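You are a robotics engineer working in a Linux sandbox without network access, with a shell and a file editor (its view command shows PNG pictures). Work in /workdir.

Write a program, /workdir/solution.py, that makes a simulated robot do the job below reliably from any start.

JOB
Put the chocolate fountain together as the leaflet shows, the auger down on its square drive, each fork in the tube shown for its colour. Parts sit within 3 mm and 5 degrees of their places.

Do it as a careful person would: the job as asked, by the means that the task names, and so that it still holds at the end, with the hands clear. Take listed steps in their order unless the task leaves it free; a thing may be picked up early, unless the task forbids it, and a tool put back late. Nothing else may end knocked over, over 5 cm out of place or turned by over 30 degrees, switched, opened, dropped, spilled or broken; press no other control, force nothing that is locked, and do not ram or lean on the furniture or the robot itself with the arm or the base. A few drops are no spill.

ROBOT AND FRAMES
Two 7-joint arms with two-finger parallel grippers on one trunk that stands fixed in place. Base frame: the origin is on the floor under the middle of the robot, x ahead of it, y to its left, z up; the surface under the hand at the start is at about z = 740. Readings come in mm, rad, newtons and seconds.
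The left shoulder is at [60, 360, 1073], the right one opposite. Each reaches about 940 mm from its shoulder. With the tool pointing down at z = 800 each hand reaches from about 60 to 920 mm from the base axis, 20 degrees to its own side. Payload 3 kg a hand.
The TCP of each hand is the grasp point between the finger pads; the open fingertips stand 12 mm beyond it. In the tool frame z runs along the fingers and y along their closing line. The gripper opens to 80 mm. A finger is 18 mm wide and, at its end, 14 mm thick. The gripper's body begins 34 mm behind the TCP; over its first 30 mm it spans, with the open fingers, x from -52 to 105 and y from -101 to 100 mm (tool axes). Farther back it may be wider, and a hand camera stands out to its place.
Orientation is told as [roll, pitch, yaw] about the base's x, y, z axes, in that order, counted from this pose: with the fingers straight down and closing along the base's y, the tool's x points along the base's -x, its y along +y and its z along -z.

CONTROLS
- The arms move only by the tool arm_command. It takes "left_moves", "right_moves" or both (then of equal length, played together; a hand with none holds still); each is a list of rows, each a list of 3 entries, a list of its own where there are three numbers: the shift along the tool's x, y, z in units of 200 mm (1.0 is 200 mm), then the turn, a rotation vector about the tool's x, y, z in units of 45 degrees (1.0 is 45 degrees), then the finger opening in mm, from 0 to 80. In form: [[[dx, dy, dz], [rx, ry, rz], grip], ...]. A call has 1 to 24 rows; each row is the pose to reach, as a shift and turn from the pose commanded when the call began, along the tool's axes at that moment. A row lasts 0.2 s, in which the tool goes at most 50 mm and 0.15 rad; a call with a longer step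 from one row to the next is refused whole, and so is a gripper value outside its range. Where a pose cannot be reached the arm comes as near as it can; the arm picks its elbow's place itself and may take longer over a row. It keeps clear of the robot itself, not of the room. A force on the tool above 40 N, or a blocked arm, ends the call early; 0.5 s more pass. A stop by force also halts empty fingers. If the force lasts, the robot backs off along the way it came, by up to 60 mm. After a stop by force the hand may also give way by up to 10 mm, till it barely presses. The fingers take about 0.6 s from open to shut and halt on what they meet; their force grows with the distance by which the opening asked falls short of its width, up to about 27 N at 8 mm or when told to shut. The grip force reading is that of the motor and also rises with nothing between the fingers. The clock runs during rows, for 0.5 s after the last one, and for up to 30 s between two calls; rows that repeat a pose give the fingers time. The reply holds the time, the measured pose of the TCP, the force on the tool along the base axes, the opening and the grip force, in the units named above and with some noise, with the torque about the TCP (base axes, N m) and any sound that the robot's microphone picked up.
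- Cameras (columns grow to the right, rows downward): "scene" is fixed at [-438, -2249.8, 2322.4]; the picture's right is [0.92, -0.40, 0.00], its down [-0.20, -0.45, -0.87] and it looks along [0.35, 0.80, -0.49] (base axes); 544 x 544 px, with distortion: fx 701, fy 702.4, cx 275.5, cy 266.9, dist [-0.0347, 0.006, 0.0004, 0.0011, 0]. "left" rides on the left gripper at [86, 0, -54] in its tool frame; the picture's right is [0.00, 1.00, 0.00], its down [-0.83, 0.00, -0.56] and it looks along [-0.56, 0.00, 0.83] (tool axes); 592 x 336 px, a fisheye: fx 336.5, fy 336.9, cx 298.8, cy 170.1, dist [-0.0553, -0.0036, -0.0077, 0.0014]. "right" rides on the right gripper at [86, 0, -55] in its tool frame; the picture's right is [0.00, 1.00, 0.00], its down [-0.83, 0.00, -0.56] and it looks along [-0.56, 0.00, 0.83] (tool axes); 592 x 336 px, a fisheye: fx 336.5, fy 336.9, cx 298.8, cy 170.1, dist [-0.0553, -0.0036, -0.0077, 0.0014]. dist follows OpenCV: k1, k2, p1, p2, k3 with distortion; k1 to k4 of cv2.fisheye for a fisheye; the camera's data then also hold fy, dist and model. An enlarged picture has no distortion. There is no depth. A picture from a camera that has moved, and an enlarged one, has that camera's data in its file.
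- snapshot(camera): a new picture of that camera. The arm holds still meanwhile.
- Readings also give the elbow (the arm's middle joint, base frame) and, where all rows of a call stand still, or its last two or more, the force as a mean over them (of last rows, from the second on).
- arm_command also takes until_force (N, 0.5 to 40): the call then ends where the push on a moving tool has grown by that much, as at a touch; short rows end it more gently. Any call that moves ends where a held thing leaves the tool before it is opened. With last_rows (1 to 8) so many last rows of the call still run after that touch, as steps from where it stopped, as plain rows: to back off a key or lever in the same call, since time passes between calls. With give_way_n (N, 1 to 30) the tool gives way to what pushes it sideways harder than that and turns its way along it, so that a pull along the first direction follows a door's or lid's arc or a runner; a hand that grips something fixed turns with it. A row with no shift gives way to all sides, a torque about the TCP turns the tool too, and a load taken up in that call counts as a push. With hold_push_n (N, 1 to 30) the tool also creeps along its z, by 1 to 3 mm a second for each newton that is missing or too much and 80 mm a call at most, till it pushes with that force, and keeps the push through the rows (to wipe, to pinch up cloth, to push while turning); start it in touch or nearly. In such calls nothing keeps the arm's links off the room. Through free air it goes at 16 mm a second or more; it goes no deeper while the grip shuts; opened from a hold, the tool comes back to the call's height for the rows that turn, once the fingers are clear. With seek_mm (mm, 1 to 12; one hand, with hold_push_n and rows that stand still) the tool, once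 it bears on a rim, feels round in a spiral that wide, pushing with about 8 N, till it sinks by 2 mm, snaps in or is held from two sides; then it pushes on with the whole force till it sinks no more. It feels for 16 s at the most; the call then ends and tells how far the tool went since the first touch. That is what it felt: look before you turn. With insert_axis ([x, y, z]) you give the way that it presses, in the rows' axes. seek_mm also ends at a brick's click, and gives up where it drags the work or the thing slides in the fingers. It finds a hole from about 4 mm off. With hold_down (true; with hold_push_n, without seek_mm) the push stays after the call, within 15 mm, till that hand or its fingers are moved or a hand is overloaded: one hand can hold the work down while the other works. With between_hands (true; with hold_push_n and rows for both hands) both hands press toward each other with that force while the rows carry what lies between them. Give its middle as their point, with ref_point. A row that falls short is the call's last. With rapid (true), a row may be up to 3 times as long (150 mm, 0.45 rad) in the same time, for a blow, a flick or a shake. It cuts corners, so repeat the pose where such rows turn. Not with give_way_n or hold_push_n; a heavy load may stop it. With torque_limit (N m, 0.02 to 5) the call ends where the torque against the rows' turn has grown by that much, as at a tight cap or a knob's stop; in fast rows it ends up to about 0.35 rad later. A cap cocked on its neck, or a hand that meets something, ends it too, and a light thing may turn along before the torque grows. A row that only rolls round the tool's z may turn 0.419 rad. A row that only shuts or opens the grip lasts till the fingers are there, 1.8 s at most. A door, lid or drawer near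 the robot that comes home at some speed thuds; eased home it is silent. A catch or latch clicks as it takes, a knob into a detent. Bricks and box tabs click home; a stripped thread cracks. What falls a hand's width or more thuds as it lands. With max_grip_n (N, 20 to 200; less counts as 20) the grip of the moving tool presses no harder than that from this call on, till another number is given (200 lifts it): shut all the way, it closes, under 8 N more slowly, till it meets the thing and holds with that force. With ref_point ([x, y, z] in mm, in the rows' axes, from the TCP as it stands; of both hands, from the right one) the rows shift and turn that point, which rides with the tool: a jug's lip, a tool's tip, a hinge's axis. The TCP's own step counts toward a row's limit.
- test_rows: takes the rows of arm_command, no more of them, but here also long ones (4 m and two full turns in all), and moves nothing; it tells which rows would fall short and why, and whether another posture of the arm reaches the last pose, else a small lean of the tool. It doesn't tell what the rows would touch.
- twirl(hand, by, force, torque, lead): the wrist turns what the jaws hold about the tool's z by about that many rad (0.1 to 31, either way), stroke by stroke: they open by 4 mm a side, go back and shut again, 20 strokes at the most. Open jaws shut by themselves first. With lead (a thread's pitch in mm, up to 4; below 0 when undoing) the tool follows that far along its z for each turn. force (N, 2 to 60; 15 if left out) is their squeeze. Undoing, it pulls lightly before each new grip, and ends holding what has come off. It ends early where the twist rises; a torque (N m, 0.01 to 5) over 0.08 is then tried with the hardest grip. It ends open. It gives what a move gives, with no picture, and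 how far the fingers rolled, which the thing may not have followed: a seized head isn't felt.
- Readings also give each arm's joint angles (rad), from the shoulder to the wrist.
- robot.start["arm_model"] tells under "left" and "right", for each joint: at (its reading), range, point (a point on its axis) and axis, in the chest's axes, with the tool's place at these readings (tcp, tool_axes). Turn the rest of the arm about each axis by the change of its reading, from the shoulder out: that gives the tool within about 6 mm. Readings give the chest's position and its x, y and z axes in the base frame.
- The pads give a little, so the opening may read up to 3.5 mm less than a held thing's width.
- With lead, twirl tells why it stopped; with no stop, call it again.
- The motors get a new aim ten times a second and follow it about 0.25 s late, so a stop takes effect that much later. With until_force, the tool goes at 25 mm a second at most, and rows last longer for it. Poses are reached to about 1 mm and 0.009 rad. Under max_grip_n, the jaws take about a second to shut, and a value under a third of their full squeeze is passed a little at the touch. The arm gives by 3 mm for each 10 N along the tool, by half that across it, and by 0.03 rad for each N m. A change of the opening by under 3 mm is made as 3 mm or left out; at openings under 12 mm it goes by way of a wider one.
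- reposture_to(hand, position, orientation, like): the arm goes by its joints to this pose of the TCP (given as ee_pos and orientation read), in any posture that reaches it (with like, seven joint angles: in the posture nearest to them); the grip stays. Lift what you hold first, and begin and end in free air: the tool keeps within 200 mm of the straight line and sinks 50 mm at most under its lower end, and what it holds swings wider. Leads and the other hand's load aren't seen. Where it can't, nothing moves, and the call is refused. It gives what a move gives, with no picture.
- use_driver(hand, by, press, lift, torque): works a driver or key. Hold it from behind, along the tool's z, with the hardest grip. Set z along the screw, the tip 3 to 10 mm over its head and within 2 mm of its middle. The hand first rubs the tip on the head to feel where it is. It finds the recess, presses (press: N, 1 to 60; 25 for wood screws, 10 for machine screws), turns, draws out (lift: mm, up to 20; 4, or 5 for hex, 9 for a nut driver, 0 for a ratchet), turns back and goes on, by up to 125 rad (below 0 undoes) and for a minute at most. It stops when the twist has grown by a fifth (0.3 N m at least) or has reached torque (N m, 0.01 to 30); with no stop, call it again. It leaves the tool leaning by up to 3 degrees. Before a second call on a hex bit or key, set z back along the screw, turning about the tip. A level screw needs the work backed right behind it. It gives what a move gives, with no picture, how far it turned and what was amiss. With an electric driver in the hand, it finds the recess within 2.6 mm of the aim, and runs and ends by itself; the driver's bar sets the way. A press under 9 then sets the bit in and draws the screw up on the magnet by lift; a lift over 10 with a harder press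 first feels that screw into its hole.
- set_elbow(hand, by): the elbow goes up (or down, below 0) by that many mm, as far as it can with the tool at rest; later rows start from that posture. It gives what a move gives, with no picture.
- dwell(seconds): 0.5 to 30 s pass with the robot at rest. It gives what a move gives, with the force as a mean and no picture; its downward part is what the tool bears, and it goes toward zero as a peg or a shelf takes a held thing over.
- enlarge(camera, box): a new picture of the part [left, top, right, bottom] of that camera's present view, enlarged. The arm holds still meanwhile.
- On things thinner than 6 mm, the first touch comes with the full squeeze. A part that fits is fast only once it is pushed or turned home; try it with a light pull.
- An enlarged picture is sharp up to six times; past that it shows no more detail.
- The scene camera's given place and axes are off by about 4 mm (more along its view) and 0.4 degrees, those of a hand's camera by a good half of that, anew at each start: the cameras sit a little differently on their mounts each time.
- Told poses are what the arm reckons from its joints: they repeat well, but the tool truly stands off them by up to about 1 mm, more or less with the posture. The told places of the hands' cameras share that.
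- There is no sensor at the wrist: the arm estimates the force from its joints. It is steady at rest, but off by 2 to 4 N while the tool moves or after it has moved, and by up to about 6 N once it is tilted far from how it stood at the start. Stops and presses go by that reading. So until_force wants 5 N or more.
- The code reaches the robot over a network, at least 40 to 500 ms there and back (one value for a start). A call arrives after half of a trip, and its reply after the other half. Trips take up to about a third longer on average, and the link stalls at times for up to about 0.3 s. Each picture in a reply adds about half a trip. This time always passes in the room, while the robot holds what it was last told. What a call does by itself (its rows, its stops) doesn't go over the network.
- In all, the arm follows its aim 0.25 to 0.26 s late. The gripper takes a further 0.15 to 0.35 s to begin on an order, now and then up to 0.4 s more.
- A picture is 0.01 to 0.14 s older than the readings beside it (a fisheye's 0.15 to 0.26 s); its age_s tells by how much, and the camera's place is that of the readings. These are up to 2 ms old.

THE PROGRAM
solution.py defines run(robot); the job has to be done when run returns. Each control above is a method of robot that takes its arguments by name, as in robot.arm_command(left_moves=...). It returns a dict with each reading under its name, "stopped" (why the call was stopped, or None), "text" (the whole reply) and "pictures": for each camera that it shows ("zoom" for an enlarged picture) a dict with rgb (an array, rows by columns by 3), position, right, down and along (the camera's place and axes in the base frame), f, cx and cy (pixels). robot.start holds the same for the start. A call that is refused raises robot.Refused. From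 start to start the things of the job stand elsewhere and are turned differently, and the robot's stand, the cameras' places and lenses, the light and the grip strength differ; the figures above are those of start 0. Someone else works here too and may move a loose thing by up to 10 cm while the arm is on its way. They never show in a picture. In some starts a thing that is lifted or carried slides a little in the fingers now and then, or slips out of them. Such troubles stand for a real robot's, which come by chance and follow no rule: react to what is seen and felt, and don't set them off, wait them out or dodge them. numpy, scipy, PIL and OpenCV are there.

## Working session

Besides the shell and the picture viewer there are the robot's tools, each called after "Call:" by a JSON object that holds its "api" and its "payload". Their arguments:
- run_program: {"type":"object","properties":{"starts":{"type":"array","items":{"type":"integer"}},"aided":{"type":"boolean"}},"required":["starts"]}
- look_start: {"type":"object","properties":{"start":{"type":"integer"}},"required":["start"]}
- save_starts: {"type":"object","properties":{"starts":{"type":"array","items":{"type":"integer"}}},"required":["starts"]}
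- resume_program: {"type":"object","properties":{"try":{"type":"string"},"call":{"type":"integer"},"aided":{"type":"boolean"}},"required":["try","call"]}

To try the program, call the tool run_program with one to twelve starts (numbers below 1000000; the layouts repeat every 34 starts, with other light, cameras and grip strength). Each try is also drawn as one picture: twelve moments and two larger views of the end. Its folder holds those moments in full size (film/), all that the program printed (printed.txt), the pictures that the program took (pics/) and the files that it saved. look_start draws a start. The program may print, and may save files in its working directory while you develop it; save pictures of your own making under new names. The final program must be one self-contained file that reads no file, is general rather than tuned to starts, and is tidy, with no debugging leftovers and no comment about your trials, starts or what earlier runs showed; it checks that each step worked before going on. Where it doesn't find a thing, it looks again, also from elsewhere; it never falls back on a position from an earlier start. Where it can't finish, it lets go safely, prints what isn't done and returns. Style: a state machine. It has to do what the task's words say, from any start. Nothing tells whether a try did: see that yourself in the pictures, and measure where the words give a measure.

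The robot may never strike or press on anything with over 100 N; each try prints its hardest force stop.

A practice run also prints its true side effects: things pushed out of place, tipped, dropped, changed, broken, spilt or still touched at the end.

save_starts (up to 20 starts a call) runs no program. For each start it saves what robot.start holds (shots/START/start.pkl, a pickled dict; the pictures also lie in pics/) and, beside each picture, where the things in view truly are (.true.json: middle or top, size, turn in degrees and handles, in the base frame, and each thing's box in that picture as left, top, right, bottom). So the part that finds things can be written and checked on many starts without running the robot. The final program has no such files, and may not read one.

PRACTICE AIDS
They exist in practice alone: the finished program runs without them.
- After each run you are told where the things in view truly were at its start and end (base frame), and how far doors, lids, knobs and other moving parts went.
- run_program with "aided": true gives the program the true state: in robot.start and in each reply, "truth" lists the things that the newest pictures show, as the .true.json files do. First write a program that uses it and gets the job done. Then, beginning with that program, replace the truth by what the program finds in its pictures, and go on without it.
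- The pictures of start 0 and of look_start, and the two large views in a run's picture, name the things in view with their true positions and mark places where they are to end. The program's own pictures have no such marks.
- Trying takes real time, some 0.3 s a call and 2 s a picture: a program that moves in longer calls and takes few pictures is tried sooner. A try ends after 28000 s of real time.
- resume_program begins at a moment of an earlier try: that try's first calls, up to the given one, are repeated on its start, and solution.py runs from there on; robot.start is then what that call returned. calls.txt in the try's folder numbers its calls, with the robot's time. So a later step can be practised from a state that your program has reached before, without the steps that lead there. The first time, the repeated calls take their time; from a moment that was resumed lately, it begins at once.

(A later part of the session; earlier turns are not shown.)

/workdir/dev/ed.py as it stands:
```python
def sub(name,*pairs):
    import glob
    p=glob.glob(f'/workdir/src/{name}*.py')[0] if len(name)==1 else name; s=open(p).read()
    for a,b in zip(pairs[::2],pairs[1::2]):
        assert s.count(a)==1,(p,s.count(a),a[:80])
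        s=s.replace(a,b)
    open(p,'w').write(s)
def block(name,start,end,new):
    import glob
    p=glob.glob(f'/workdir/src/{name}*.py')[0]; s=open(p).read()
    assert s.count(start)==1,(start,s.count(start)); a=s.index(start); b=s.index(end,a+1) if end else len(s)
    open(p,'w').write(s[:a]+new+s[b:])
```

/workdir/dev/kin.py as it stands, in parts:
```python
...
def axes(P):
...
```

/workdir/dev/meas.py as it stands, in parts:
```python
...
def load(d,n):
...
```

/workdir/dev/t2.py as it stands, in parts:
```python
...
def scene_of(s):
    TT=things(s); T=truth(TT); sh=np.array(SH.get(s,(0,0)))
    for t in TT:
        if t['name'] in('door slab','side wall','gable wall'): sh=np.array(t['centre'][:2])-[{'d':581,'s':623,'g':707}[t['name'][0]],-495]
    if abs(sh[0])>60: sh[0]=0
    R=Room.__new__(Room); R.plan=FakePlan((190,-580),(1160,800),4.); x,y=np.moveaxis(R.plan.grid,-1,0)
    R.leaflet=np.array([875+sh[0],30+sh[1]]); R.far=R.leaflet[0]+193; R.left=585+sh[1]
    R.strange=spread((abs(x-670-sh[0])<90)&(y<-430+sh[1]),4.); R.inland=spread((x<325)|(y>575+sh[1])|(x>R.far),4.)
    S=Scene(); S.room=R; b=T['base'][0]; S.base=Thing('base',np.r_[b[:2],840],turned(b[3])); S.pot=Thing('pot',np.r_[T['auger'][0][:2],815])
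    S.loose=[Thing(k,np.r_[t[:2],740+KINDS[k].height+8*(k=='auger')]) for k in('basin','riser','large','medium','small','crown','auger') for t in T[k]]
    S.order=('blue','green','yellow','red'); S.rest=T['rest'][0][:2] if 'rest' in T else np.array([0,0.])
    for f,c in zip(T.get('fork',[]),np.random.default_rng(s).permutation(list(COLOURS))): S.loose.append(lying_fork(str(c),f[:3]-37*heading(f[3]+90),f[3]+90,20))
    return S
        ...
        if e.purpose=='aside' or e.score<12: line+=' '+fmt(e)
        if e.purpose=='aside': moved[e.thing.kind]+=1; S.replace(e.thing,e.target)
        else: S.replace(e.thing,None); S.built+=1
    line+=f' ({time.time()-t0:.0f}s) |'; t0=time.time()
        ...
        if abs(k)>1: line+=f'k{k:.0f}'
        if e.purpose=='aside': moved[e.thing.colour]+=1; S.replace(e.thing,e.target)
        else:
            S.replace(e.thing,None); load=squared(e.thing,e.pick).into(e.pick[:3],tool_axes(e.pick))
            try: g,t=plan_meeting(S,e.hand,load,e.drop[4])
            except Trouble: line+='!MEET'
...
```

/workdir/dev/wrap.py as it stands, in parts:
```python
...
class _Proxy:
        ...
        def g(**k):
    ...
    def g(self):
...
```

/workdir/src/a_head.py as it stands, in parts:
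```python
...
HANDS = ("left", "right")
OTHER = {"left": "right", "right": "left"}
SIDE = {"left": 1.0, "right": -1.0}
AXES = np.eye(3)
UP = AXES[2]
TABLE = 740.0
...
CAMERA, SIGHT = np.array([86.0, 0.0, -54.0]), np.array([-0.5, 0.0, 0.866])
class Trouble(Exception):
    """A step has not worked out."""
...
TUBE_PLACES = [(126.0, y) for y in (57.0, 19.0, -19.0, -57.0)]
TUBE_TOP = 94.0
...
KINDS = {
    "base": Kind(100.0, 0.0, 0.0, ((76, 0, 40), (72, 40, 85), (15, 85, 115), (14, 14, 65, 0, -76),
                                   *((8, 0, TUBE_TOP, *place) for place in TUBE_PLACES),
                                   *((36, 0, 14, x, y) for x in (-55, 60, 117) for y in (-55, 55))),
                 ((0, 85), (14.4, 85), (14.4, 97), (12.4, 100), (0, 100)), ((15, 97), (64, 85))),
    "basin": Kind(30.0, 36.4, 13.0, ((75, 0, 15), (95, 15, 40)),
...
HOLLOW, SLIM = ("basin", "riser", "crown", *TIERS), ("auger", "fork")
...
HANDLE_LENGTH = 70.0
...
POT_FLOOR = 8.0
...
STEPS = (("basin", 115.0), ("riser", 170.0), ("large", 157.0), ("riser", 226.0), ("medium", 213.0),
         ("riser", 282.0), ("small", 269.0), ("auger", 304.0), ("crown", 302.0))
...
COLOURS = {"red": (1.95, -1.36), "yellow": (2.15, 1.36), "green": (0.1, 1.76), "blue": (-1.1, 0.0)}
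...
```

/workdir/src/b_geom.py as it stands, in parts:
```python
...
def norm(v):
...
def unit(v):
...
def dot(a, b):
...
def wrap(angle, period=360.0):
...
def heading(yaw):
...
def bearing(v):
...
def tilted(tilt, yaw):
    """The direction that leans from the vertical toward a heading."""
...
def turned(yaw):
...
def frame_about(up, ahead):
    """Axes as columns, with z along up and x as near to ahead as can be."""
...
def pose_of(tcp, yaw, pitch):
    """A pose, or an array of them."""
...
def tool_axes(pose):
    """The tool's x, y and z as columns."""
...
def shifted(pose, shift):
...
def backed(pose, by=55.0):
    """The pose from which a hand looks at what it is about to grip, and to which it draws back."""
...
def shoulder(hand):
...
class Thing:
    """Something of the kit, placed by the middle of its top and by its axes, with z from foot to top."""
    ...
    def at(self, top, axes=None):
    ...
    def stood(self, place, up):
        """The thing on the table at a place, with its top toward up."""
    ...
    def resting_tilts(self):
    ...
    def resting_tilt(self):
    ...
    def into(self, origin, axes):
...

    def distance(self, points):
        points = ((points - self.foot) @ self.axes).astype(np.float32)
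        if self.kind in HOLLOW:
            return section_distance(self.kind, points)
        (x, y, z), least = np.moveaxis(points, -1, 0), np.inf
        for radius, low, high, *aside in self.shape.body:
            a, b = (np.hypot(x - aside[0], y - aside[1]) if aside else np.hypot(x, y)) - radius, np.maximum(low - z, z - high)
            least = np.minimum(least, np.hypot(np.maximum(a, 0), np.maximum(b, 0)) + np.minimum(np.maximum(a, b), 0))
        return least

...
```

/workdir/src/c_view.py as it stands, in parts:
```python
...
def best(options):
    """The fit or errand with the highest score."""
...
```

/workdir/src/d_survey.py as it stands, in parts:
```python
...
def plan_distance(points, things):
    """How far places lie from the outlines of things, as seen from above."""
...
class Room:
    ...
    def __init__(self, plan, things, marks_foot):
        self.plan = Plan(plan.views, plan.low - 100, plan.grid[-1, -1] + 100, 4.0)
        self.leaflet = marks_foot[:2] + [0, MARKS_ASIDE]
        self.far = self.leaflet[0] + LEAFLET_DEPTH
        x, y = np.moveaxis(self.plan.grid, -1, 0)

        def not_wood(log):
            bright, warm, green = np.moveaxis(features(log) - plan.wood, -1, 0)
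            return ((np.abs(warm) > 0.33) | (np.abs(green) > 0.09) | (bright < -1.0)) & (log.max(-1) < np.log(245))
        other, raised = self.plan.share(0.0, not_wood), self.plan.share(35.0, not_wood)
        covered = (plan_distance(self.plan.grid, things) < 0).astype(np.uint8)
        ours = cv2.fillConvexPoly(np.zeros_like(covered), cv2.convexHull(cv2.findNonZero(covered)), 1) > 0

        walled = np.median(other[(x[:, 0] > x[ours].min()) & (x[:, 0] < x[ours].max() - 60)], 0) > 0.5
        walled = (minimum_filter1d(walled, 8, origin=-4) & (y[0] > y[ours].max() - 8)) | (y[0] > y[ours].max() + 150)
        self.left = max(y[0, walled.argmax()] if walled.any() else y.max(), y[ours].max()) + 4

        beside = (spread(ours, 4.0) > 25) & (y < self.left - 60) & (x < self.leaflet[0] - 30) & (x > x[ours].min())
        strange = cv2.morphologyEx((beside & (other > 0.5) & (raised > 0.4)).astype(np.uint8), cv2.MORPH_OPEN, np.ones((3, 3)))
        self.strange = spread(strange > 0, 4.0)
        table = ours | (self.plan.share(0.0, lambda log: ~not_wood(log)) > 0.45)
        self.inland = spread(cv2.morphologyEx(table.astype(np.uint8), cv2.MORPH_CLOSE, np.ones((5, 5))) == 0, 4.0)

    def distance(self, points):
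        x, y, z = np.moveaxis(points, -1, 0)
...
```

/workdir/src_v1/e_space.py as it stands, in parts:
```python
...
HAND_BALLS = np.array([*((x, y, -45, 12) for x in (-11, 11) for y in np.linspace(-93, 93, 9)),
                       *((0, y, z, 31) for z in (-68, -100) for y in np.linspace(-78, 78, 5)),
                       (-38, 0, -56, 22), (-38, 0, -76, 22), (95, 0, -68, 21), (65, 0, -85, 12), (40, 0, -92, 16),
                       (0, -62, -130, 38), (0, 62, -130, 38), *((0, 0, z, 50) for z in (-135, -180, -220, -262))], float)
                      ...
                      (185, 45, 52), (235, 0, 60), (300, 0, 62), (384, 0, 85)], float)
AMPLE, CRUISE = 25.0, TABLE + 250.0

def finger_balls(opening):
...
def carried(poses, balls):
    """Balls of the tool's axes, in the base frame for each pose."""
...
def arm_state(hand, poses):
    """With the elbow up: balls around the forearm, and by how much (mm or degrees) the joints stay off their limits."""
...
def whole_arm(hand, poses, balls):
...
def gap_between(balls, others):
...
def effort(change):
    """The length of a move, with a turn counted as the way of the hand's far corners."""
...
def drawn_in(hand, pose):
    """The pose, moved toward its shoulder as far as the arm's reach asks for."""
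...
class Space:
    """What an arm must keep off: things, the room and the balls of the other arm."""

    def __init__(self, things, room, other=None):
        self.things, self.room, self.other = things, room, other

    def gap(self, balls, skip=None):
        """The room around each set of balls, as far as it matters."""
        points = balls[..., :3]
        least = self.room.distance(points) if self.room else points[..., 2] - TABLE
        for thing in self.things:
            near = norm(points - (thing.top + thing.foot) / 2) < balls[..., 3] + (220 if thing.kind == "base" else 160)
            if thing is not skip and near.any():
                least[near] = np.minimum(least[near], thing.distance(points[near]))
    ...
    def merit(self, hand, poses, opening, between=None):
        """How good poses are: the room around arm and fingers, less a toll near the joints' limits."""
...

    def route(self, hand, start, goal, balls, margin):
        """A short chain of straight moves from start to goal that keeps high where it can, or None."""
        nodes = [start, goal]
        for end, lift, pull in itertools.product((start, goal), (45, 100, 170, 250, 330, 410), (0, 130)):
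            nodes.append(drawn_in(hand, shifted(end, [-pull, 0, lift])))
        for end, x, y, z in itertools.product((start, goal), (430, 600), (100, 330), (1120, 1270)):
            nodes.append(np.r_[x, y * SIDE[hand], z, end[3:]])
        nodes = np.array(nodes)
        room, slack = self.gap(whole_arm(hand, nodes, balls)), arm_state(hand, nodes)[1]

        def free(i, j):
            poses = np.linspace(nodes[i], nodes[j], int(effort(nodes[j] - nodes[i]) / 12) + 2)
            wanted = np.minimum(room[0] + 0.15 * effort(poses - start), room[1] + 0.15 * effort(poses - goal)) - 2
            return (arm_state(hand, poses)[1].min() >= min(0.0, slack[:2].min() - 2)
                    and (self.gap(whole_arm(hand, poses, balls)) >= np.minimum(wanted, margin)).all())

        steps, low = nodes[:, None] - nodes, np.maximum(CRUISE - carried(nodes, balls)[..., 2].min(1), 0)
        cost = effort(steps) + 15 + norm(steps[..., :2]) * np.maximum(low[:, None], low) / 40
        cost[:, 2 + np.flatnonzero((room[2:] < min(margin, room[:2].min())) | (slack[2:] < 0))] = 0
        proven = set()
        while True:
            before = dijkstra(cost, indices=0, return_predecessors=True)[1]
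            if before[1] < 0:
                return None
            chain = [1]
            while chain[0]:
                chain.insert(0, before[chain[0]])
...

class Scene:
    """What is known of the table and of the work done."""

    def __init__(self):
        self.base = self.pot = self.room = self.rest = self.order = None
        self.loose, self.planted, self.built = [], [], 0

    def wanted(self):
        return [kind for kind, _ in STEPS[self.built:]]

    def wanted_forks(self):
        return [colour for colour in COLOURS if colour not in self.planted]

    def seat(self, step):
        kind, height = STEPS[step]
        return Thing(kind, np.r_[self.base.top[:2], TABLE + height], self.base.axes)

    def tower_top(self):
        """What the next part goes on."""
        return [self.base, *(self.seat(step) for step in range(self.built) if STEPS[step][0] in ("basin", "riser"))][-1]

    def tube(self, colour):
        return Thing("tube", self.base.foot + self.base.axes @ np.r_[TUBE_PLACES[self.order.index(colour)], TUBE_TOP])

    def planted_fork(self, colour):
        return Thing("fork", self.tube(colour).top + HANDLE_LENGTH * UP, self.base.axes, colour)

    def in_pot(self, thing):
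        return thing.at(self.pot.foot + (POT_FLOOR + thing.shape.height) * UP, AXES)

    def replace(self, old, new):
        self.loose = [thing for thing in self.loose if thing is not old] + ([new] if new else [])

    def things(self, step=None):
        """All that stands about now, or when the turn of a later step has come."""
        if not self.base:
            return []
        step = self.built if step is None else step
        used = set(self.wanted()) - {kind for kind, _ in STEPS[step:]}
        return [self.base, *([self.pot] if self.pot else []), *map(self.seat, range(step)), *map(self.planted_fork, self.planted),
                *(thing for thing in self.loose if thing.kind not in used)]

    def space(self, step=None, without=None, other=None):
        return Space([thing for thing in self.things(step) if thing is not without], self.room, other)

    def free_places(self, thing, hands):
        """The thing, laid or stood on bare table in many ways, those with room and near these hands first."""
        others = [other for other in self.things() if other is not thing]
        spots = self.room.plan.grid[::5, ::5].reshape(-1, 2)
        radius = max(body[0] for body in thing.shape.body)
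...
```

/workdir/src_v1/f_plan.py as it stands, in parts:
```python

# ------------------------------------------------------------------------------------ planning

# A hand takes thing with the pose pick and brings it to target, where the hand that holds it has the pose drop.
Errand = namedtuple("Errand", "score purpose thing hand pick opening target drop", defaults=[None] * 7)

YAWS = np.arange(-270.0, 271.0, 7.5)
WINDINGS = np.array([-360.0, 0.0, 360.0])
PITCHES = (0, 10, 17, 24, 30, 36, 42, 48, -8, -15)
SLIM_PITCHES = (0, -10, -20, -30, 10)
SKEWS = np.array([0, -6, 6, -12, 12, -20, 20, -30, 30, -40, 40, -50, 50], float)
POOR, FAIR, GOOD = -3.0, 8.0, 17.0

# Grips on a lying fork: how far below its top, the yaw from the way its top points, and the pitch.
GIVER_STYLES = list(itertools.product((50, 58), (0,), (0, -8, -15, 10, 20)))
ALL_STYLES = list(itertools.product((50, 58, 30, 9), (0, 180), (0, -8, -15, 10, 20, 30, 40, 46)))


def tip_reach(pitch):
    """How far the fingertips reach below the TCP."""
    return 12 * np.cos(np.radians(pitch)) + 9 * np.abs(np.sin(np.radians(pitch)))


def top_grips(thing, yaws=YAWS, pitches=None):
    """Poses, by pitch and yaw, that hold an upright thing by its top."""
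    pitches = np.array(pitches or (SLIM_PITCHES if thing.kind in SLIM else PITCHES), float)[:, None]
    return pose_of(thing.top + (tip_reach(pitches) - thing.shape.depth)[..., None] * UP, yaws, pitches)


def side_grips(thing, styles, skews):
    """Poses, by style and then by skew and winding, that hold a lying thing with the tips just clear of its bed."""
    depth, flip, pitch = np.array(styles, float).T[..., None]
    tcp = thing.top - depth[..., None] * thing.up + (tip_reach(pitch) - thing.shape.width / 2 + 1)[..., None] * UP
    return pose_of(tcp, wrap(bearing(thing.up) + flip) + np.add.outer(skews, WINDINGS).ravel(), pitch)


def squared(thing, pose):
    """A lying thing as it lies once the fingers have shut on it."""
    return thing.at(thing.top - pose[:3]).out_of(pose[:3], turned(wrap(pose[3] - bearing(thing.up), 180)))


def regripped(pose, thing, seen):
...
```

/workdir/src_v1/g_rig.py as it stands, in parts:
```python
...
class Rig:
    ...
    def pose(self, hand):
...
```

```bash
cd /workdir/dev; cat > e10.py <<'EOF'
from ed import *
sub('e','AMPLE, CRUISE = 25.0, TABLE + 250.0','AMPLE, EMPTY_CRUISE, LADEN_CRUISE = 25.0, 250.0, 75.0',
'''    """What an arm must keep off: things, the room and the balls of the other arm."""

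    def __init__(self, things, room, other=None):
        self.things, self.room, self.other = things, room, other
''','''    """What an arm must keep off: things, the room and the balls of the other arm. shunned: hands and poses that have failed."""

    def __init__(self, things, room, shunned, other=None):
        self.things, self.room, self.shunned, self.other = things, room, shunned, other
''',
'''    def route(self, hand, start, goal, balls, margin):
        """A short chain of straight moves from start to goal that keeps high where it can, or None."""
        nodes = [start, goal]
''','''    def route(self, hand, start, goal, balls, margin, laden):
        """A short chain of straight moves from start to goal, or None. An empty hand keeps high; a load stays low, over the table."""
        def excess(poses):
            return carried(poses, balls)[..., 2].min(-1) - TABLE - (LADEN_CRUISE if laden else EMPTY_CRUISE)

        nodes = [start, goal]
        for aside, (away, down) in itertools.product((0, -60, 60) * laden, ((200, excess(goal)), (200, 0), (110, 0))):
            nodes.append(drawn_in(hand, shifted(goal, away * heading(bearing(start - goal) + aside) - down * UP)))
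''',
'''        steps, low = nodes[:, None] - nodes, np.maximum(CRUISE - carried(nodes, balls)[..., 2].min(1), 0)
        cost = effort(steps) + 15 + norm(steps[..., :2]) * np.maximum(low[:, None], low) / 40
''','''        steps, low, high = nodes[:, None] - nodes, np.maximum(-excess(nodes), 0), np.maximum(excess(nodes), 0)
        cost = effort(steps) + 15 + norm(steps[..., :2]) * np.maximum(low[:, None], low) / 40
        if laden:
            cost += effort(steps) * (high[:, None] + high) / 200 + 4 * self.room.exposure(nodes)
''')
block('e','class Scene:',None,'''class Scene:
    """What is known of the table and of the work done."""

    def __init__(self):
        self.base = self.pot = self.room = self.rest = self.order = None
        self.loose, self.planted, self.shunned, self.last_seen, self.built = [], [], [], {}, 0

    def wanted(self):
        """What is still to be put in place, in its order."""
        forks = [Thing("fork", self.base.top, AXES, colour) for colour in COLOURS if colour not in self.planted]
        return [*map(self.seat, range(self.built, len(STEPS))), *forks]

    def missing(self):
        """What is wanted but has no known place, as it was last."""
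        lacking = Counter(thing.name for thing in self.wanted()) - Counter(thing.name for thing in self.loose)
        return [self.last_seen.get(thing.name, thing) for thing in self.wanted() if lacking[thing.name]]

    def seat(self, step):
        kind, height = STEPS[step]
        return Thing(kind, np.r_[self.base.top[:2], TABLE + height], self.base.axes)

    def tower_top(self):
        """What the next part goes on."""
        return [self.base, *(self.seat(step) for step in range(self.built) if STEPS[step][0] in ("basin", "riser"))][-1]

    def tube(self, colour):
        return Thing("tube", self.base.foot + self.base.axes @ np.r_[TUBE_PLACES[self.order.index(colour)], TUBE_TOP])

    def planted_fork(self, colour):
        return Thing("fork", self.tube(colour).top + HANDLE_LENGTH * UP, self.base.axes, colour)

    def home(self, thing):
        """Where a thing belongs, if its turn has come."""
        if thing.colour:
            return self.planted_fork(thing.colour)
        return self.seat(self.built) if thing.kind == STEPS[self.built][0] else None

    def in_pot(self):
        return Thing("auger", self.pot.foot + (POT_FLOOR + KINDS["auger"].height) * UP)

    def tick_off(self, thing):
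        self.planted += [thing.colour] * (thing.kind == "fork")
        self.built += thing.kind != "fork"

    def lose(self, thing):
        self.loose = [other for other in self.loose if other is not thing]
        self.last_seen[thing.name] = thing

    def things(self, step=None):
        """All that stands about now, or when the turn of a later step has come."""
        if not self.base:
            return []
        step = self.built if step is None else step
        used = {kind for kind, _ in STEPS[self.built:]} - {kind for kind, _ in STEPS[step:]}
        return [self.base, *([self.pot] if self.pot else []), *map(self.seat, range(step)), *map(self.planted_fork, self.planted),
                *(thing for thing in self.loose if thing.kind not in used)]

    def space(self, step=None, without=None, other=None):
        return Space([thing for thing in self.things(step) if thing is not without], self.room, self.shunned, other)

    def free_places(self, thing, tilt, hands):
        """The thing on bare table with this tilt, in many ways: first those with room, near these hands and far from the edge."""
        others = [other for other in self.things() if other is not thing]
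        spots = self.room.plan.grid[::5, ::5].reshape(-1, 2)
        ways = tilted(tilt, np.arange(0.0, 360.0, 30.0 if 0 < tilt < 180 else 360.0))
        points = spots[:, None, None] + (np.linspace(-0.5, 0.5, 5)[:, None] * thing.shape.height * ways[:, None])[..., :2]
        table = np.minimum(self.room.plan.at(self.room.inland, points), self.room.distance(np.insert(points, 2, TABLE + 60, -1)))
        gap = np.min([plan_distance(points, others), table + 10, norm(points - self.rest) - 90], 0).min(-1) - thing.drop(AXES[0])
        reach = np.max([norm(spots - shoulder(hand)[:2]) for hand in hands], 0)
        toll = 0.2 * np.maximum(reach - 560, 0) + 0.3 * self.room.exposure(spots)
        worth = np.where(gap > 18, np.minimum(gap, 60) - toll[:, None], -np.inf)
        while worth.max() > -np.inf:
            spot, way = np.unravel_index(worth.argmax(), worth.shape)
            worth[norm(spots - spots[spot]) < 50, way] = -np.inf
            yield thing.stood(spots[spot], ways[way])
''')
sub('d','''    def distance(self, points):
        x, y, z = np.moveaxis(points, -1, 0)
''','''    def exposure(self, points):
        """How much nearer than is safe places lie to the table's open edge."""
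        return np.maximum(self.edge + 120 - points[..., 0], 0)

    def distance(self, points):
        x, y, z = np.moveaxis(points, -1, 0)
''','''np.ones((5, 5))) == 0, 4.0)
''','''np.ones((5, 5))) == 0, 4.0)
        self.edge = x[(self.inland[:, ours.any(0)] > 0).mean(1).cumsum().searchsorted(2.0), 0]
''')
open('/workdir/src/f_plan.py','w').write('''

# ------------------------------------------------------------------------------------ planning

# A way to hold a thing: how far below its top the TCP lies, the hand's pitch if it stood upright, and its width there.
Style = namedtuple("Style", "depth lean width")

# A hand takes thing in this style with the pose pick. The placer, that hand or the other, leaves it at target with the pose drop.
Errand = namedtuple("Errand", "score purpose thing hand placer target style pick opening drop", defaults=[None] * 9)

YAWS = np.arange(-270.0, 271.0, 7.5)
PITCHES = (0, 10, 17, 24, 30, 36, 42, 48, -8, -15)
SLIM_LEANS, STEEP_LEANS = (0, -10, -20, -30, 10), (-25, -35, -42, -48, -55)
MOST_PITCH, MOST_SKEW = 62.0, 53.0
POOR, FAIR, GOOD = -3.0, 8.0, 17.0


def tip_reach(pitch):
    """How far the fingertips reach below the TCP."""
    return 12 * np.cos(np.radians(pitch)) + 9 * np.abs(np.sin(np.radians(pitch)))


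def top_style(thing, lean):
    return Style(thing.shape.depth - tip_reach(lean), lean, thing.shape.width)


def top_styles(thing):
    leans = (SLIM_LEANS if thing.kind in SLIM else PITCHES) + STEEP_LEANS * bool(thing.kind == "auger" or thing.tilt > 10 and not thing.colour)
    return [top_style(thing, lean) for lean in leans]


def side_styles(thing, leans):
    """Ways to hold a thing that lies or stands on its head, with the hand's pitch added to these leans."""
    return [Style(depth, lean + pitch, width) for depth, width in thing.shape.holds for lean in leans for pitch in PITCHES]


def giving_styles(thing):
    """Those that leave its top to the other hand."""
    return [style for style in side_styles(thing, (-90, -180)) if style.depth > thing.shape.depth + 18]


def lean_of(load):
    return np.degrees(np.arctan2(load.up[0], -load.up[2]))


def slope(thing, yaws):
    """How far a thing leans toward these headings."""
    return np.degrees(np.arctan2(heading(yaws) @ thing.up, thing.up[2]))


def grips(thing, styles, yaws):
    """Poses, by style and yaw, that hold a thing. On one that lies, the tips stay just clear of its bed."""
    depth, lean, _ = np.array(styles, float).T[..., None]
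    pitch = wrap(lean + slope(thing, yaws))
    raised = thing.lying * np.maximum(tip_reach(pitch) - thing.drop(AXES[0]) + 1, 0)
    return pose_of(thing.top - depth[..., None] * thing.up + raised[..., None] * UP, yaws, pitch)


def poses_for(load, target, yaws):
    """Poses in which a load, given in the tool's axes, stands or lies as target does."""
    poses = pose_of(target.foot, yaws, wrap(lean_of(load) + slope(target, yaws)))
    return shifted(poses, -tool_axes(poses) @ load.foot)


def placing_yaws(target, yaw=0.0):
    return yaw + YAWS if abs(target.up[2]) > 0.99 else bearing(target.up) + 180.0 * np.arange(-2, 3)


def squared(thing, pose):
    """A thing as it sits once the fingers have shut on it."""
    side = heading(pose[3] + 90)
    up, grip = unit(thing.up - side * dot(thing.up, side)), thing.top + thing.up * dot(pose[:3] - thing.top, thing.up)
    return thing.at(grip + side * dot(pose[:3] - grip, side) + up * dot(thing.top - grip, thing.up), frame_about(up, thing.axes[:, 0]))


def release_opening(thing):
    return thing.shape.width + (7 if thing.kind == "fork" else 14)


def lift_off(space, thing):
    """How far a thing is lifted straight up before it travels."""
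    lifts = np.arange(30.0, 250.0, 5.0)
    return lifts[np.argmax(space.gap(thing.balls() + lifts[:, None, None] * np.r_[UP, 0], thing) > 12)]


def entry(scene, target, step):
    """How far over its place a thing's foot is clear of what it goes on or into."""
    summit = TUBE_TOP if target.kind == "fork" else max([KINDS["base"].height + 15, *(height for _, height in STEPS[:step])])
    return TABLE + summit + 12 - target.foot[2]


def rate(space, hand, poses, opening, lift, between=None):
    """The merit of the worst pose on the way to and from each of these, less tolls for awkward and shunned ones."""
    way = np.stack([poses, backed(poses), shifted(poses, lift / 2 * UP), shifted(poses, lift * UP)])
    winding = np.abs(poses[..., 3] - bearing(poses[..., :3] - shoulder(hand)))
    toll = np.maximum(0.12 * poses[..., 4], -0.3 * poses[..., 4]) + 0.01 * winding
    toll += sum(15 * (effort(poses - pose) < 40) for side, pose in space.shunned if side == hand)
    return space.merit(hand, way, opening, between).min(0) - toll


def picks(space, hand, thing, styles):
    """Poses, by style and yaw, in which a hand may take a thing, their openings and their ratings."""
    yaws, width = YAWS + wrap(bearing(thing.up), 7.5), np.array(styles)[:, 2:]
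    poses, skews = grips(thing, styles, yaws), np.minimum(np.abs(np.arcsin(0.9999 * heading(yaws + 90) @ thing.up)), 1.5)
    spare = release_opening(thing) - thing.shape.width + 2 if thing.lying else 22
    openings = width / np.cos(skews) + 18 * np.tan(skews) + spare
    able = (np.degrees(skews) < MOST_SKEW) & (openings < 70 + spare) & (np.abs(poses[..., 4]) < MOST_PITCH)
    openings, ratings = np.minimum(openings, 80), np.full(able.shape, -1000.0)
    ratings[able] = rate(space, hand, poses[able], openings[able], lift_off(space, thing), thing)
    ratings -= 0.25 * thing.shape.width / thing.shape.depth * np.degrees(skews)
    swings, balls = able & thing.lying & (skews > 0.02), thing.balls()
    for share in (0.5, 1.0) * bool(swings.any()):
        tcp, turns = poses[swings][:, None, :3], turned(share * wrap(bearing(thing.up) - poses[swings][:, 3], 180))
        swung = np.concatenate([tcp + (balls[:, :3] - tcp) @ turns, np.tile(balls[:, 3:], (len(tcp), 1, 1))], -1)
        ratings[swings] = np.minimum(ratings[swings], 4 * space.gap(swung, thing))
    return poses, openings, ratings


def placings(space, hand, target, styles, lift):
    """Poses, by style and yaw, in which a hand may leave a thing at its target, and their ratings."""
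    planting = target.kind == "fork" and not target.lying
    aslant = np.add.outer(np.arange(-60.0, 61.0, 10.0), [-360, 0, 360]).ravel()
    poses = grips(target, styles, bearing(-target.axes[:, 0]) + aslant if planting else placing_yaws(target))
    able, ratings = np.abs(poses[..., 4]) < MOST_PITCH, np.full(poses.shape[:-1], -1000.0)
    ratings[able] = rate(space, hand, poses[able], release_opening(target), lift)
    if planting:
        ratings -= 8 * (wrap(aslant) != 0) + 0.05 * np.abs(wrap(aslant))
    if target.kind == "auger" and not target.lying:
        ratings = np.minimum(ratings, minimum_filter1d(space.merit(hand, poses, release_opening(target)), 15, axis=1))
    return poses, ratings


def matched(errand, styles, taking, leaving):
    """The errand with its best pick and drop. These are of one style, unless there is a single drop to go with any."""
    (poses, openings, takes), (drops, ratings) = taking, leaving
    scores = np.minimum(takes.max(1), ratings.max(1))
    style = np.argmax(scores + 0.1 * (takes.max(1) + ratings.max(1)))
    way, end = takes[style].argmax(), style % len(drops)
    return errand._replace(score=errand.score + scores[style], style=styles[style], pick=poses[style, way], opening=openings[style, way],
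                           drop=drops[end, ratings[end].argmax()])


class Delivery:
    """The ways to bring a loose thing to its place in the fountain, once the turn of a step has come."""

    def __init__(self, scene, thing, step):
        self.scene, self.thing, self.step, self.styles = scene, thing, step, top_styles(thing)
        self.target = scene.planted_fork(thing.colour) if thing.colour else scene.seat(step)
        lift = entry(scene, self.target, step) + 20
        self.ends = {hand: placings(scene.space(step, thing), hand, self.target, self.styles, lift) for hand in HANDS}
        self.limit = max(ratings.max() for _, ratings in self.ends.values())
        self.direct = self.starting_at(thing)

    def starting_at(self, place):
        """The best errand for the thing at this place: by one hand, or from hand to hand."""
        space, options = self.scene.space(self.step, self.thing), []
        space.things.append(place)
        for placer, (drops, ratings) in self.ends.items():
            errand = Errand(0.0, "plant" if place.colour else "seat", place, placer, placer, self.target)
            options.append(matched(errand, self.styles, picks(space, placer, place, self.styles), (drops, ratings)))
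            styles = giving_styles(place)
            if styles and place.tilt > 30:
                end = drops.reshape(1, -1, 5), ratings.reshape(1, -1)
                options.append(matched(errand._replace(hand=OTHER[placer]), styles, picks(space, OTHER[placer], place, styles), end))
        return best(options)

    def by_the_table(self):
        """The best errand that first puts it on the table at a better place."""
        scene, thing, options = self.scene, self.thing, [Errand(-np.inf)]
        styles = self.styles + side_styles(thing, (-90, 90, -180)) * bool(thing.tilt > 30)
        placer = max(HANDS, key=lambda hand: self.ends[hand][1].max())
        for hand in HANDS:
            taking = picks(scene.space(), hand, thing, styles)
            enough = min(taking[2].max(), self.limit, GOOD)
            places = scene.free_places(thing, thing.resting_tilt(), (hand, OTHER[placer]) if thing.lying else (hand,))
            for place in itertools.islice(places, 60 if enough > POOR else 0):
                if best(options).score >= enough:
                    break
                leaving = placings(scene.space(without=thing), hand, place, styles, 40.0)
                option = matched(Errand(0.0, "aside", thing, hand, hand, place), styles, taking, leaving)
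                if option.score > best(options).score:
                    options.append(option._replace(score=min(option.score, self.starting_at(place).score)))
        return best(options)


def next_part(scene, moved):
    """The errand for the next step, or first one that saves a part which would be hard to take in its turn."""
    waiting, errands = sorted(scene.loose, key=lambda thing: norm(thing.middle[:2] - scene.base.top[:2])), []
    for step in range(scene.built, len(STEPS)):
        thing = next(thing for thing in waiting if thing.kind == STEPS[step][0])
        waiting.remove(thing)
        delivery = Delivery(scene, thing, step)
        errands.append(delivery.direct)
        if delivery.direct.score < min(FAIR, delivery.limit - 4) and moved[thing.name] < 3 and (thing.lying or thing.kind != "auger"):
            aside = delivery.by_the_table()
            if aside.score > max(delivery.direct.score + 4, POOR):
                return aside
    return errands[0]


def next_fork(scene, moved):
    """The best errand for any of the forks: to its tube, or else to where the giving hand can take it."""
    deliveries = [Delivery(scene, fork, scene.built) for fork in scene.loose]
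    options = [delivery.direct for delivery in deliveries]
    for delivery in deliveries:
        if best(options).score < min(FAIR, delivery.limit - 4) and moved[delivery.thing.name] < 3:
            aside = delivery.by_the_table()
            options.append(aside._replace(score=aside.score - 4))
    return best(options)


def plan_relief(scene, hand, load):
    """The errand that rids a hand of its load: on bare table, as near to a pose of rest as the hand can bring it."""
    pitches = [wrap(lean_of(load) + way * tilt) for tilt in load.resting_tilts() for way in (-1, 1)]
    pitch = np.clip(min(pitches, key=lambda option: abs(option - 10)), -25, 45)
    for place in itertools.islice(scene.free_places(load, round(abs(wrap(pitch - lean_of(load)))), (hand,)), 80):
        poses = poses_for(load, place, placing_yaws(place))
        ratings = rate(scene.space(), hand, poses, release_opening(load), 40.0)
        if ratings.max() > POOR:
            return Errand(ratings.max(), "aside", load, hand, hand, place, drop=poses[ratings.argmax()])
    raise Trouble(f"there is no place to put the {load.name} down")


def plan_meeting(scene, giver, load, style):
    """The pose in which the giver holds out its load, and that in which the other hand takes it by its top in this style."""
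    space, taker, opening = scene.space(), OTHER[giver], min(style.width + 22, 80)
    tilt, yaws = 90.0 * (abs(lean_of(load)) > 125), SIDE[taker] * np.arange(0.0, 181.0, 15.0)
    gives = np.array(list(itertools.product((380, 450, 520), range(-270, 271, 90), TABLE + np.arange(200, 441, 80), yaws, [wrap(lean_of(load) + tilt)])))
    takes = pose_of(gives[:, :3] + tool_axes(gives) @ (load.top - style.depth * load.up), gives[:, 3] - 180 * SIDE[taker], style.lean - tilt)
    ways = np.stack([gives, backed(gives)]), np.stack([takes, backed(takes)])
    merits = np.min([*space.merit(giver, ways[0], opening), *space.merit(taker, ways[1], opening), space.gap(carried(gives, load.balls())) - 25], 0)
    slack = np.min([*arm_state(giver, ways[0])[1], *arm_state(taker, ways[1])[1]], 0)
    bonus = 0.05 * np.minimum(slack, 60) - 0.03 * (gives[:, 2] - TABLE) - 0.05 * scene.room.exposure(gives)
    some, hands = np.argsort(-merits - bonus)[:100], np.r_[HAND_BALLS, finger_balls(opening)]
    merits = np.min([merits[some], *(10 + gap_between(whole_arm(giver, ways[0][:, some], hands), whole_arm(taker, takes[some], hands)))], 0)
    if merits.max() < POOR:
        raise Trouble("the hands find no place to meet")
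    choice = some[np.argmax(merits + bonus[some])]
    return gives[choice], takes[choice]


def look_poses(point, pitch, distance):
    """Poses of all yaws in which the camera looks at a point from a distance."""
    poses = pose_of(point, YAWS, pitch)
    return shifted(poses, -tool_axes(poses) @ (CAMERA + distance * SIGHT))


def plan_looks(scene, point, distance):
    """Two pairs of a hand and a pose that see a point well: one from above if it can, the other from another side."""
    space, poses = scene.space(), np.concatenate([look_poses(point, pitch, distance) for pitch in (20, 0, -12)])
    ways = -tool_axes(poses) @ SIGHT
    sights = np.insert(point + np.arange(40, distance, 20)[:, None] * ways[:, None], 3, 15.0, -1)
    ratings = np.array([rate(space, hand, poses, 80.0, 0.0) for hand in HANDS]) + 0.4 * np.minimum(space.gap(sights), 10)
    side, first = np.unravel_index(np.argmax(ratings + 0.15 * poses[:, 4]), ratings.shape)
    ratings[side] += 3
    other, second = np.unravel_index(np.argmax(ratings + 25 * np.minimum(norm(ways - ways[first]), 0.8)), ratings.shape)
    return (HANDS[side], poses[first]), (HANDS[other], poses[second])


def plan_sights(scene, hand):
    """Poses from which a hand's camera sees the base, from sides and ranges as different as can be."""
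    poses = []
    for share, pitch, distance in ((0.0, 0, 240), (0.25, 25, 320), (0.5, 0, 210), (0.75, 25, 210), (1.0, 0, 290)):
        options = look_poses(scene.base.top + scene.base.axes @ [62, 0, -6], pitch, distance)
        options = options[scene.space().merit(hand, options, 80.0) > 20]
        poses += [options[int(share * (len(options) - 1))]] if len(options) else []
    return poses
''')
sub('t2.py' and '/workdir/dev/t2.py',"R.far),4.)\n","R.far),4.); R.edge=325\n",
"moved[e.thing.kind]+=1; S.replace(e.thing,e.target)","moved[e.thing.name]+=1; S.lose(e.thing); S.loose.append(e.target)",
"else: S.replace(e.thing,None); S.built+=1","else: S.lose(e.thing); S.built+=1",
"moved[e.thing.colour]+=1; S.replace(e.thing,e.target)","moved[e.thing.name]+=1; S.lose(e.thing); S.loose.append(e.target)",
"S.replace(e.thing,None); load=","S.lose(e.thing); load=",
"g,t=plan_meeting(S,e.hand,load,e.drop[4])","g,t=plan_meeting(S,e.hand,load,top_style(load,e.drop[4])); line+=f'@{g[0]:.0f},{g[1]:.0f},{g[2]-740:.0f}'")
EOF
python e10.py; cd ..; (python dev/t2.py 0 2 7 8 14 16 > /tmp/a.txt 2>&1 & python dev/t2.py 18 23 24 25 26 30 > /tmp/b.txt 2>&1; wait); cat /tmp/a.txt /tmp/b.txt
```

```text
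 0 n[5, 5] (8s) | greR0:23@520,-180,200 yelR0:21@520,-180,200 red*L36:12k8 redR10:20k15@520,-180,200 bluR24:12k45@450,270,200 (4s)
 2 n[5, 5] augL-48:1 croR36:11 (9s) | redR0:15@520,-180,200/t0,-30 bluR0:14@520,-180,200/t0,-20 yel*R24:10k-8 yelR10:15k-45@520,-180,200/t0,-30 greR-15:13k-30@450,-270,200/t0,-30 (8s)
 7 n[5, 5] risR48:-191 medL48:6 risR48:8 (10s) | greR0:24@520,-180,200 bluR0:24@520,-180,200 redR0:23@520,-180,200 yelR0:23@520,-180,200 (2s)
 8 n[5, 5] ris*L10:19 sma*L17:22 croR48:-2 (12s) | bluL0:24@520,180,200 redL0:24@520,180,200 yelL0:24@520,180,200 greL17:15k-30@450,-270,200 (2s)
14 n[5, 5] risR48:-24 smaL0:11 (9s) | bluL0:24@450,-270,200 yelR0:23@520,-90,200 redR0:23@520,-90,200 greR0:22@520,-90,200 (2s)
16 n[5, 5] medL36:-9 (8s) | yelR0:14@520,-90,200/t0,-40 blu*R0:15 bluL0:19k22@520,180,200 gre*R24:6k-8 greL0:16k-38@520,180,200 redR-8:13k-38@450,-90,200/t0,-40 (9s)
18 n[5, 5] (9s) | yelR0:18@520,-180,200/t-10,0 bluL17:18@520,180,200/t-10,0 redR0:15@520,-180,200/t-10,0 greR30:10k38@520,-180,200/t-10,0 (2s)
23 n[5, 5] cro*L17:20 augL-35:-21 (11s) | greR0:20@520,-180,200 yelR0:20k-15@520,-90,200 redL24:12@450,-270,200 blu*L17:18 bluR0:25@520,-180,200 (5s)
24 n[5, 5] cro*L17:21 risR48:-508 augL-35:2 (12s) | greR-8:13@450,-90,200/t0,50 bluL30:8k-38@450,-270,200 yelL60:-7k22!MEET/t-30,-60 redR0:14k-52@520,-180,200/t0,-40 (4s)
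25 n[5, 5] cro*L17:22 risR42:8 (11s) | bluR0:23@450,-180,200 yel*L42:8k8 yelR17:19k22@450,-180,200 red*R36:-7k-15 redR0:24@450,-180,200 gre*R48:-5k-30 greR0:24@450,-180,200 (14s)
26 n[5, 5] medL48:2 augL-42:12 (10s) | yelL0:23@450,270,200 greL0:23@450,270,200 redR-15:19@450,-270,200 bluR0:17k-38@520,-180,200 (3s)
30 n[5, 5] cro*L-8:22 (11s) | redL17:19@450,-270,200 bluL17:17k-15@450,-270,200 greL60:-6k8!MEET/t-30,-50 yel*R42:2k-45 yelL0:16k-38@450,180,200 (6s)
```

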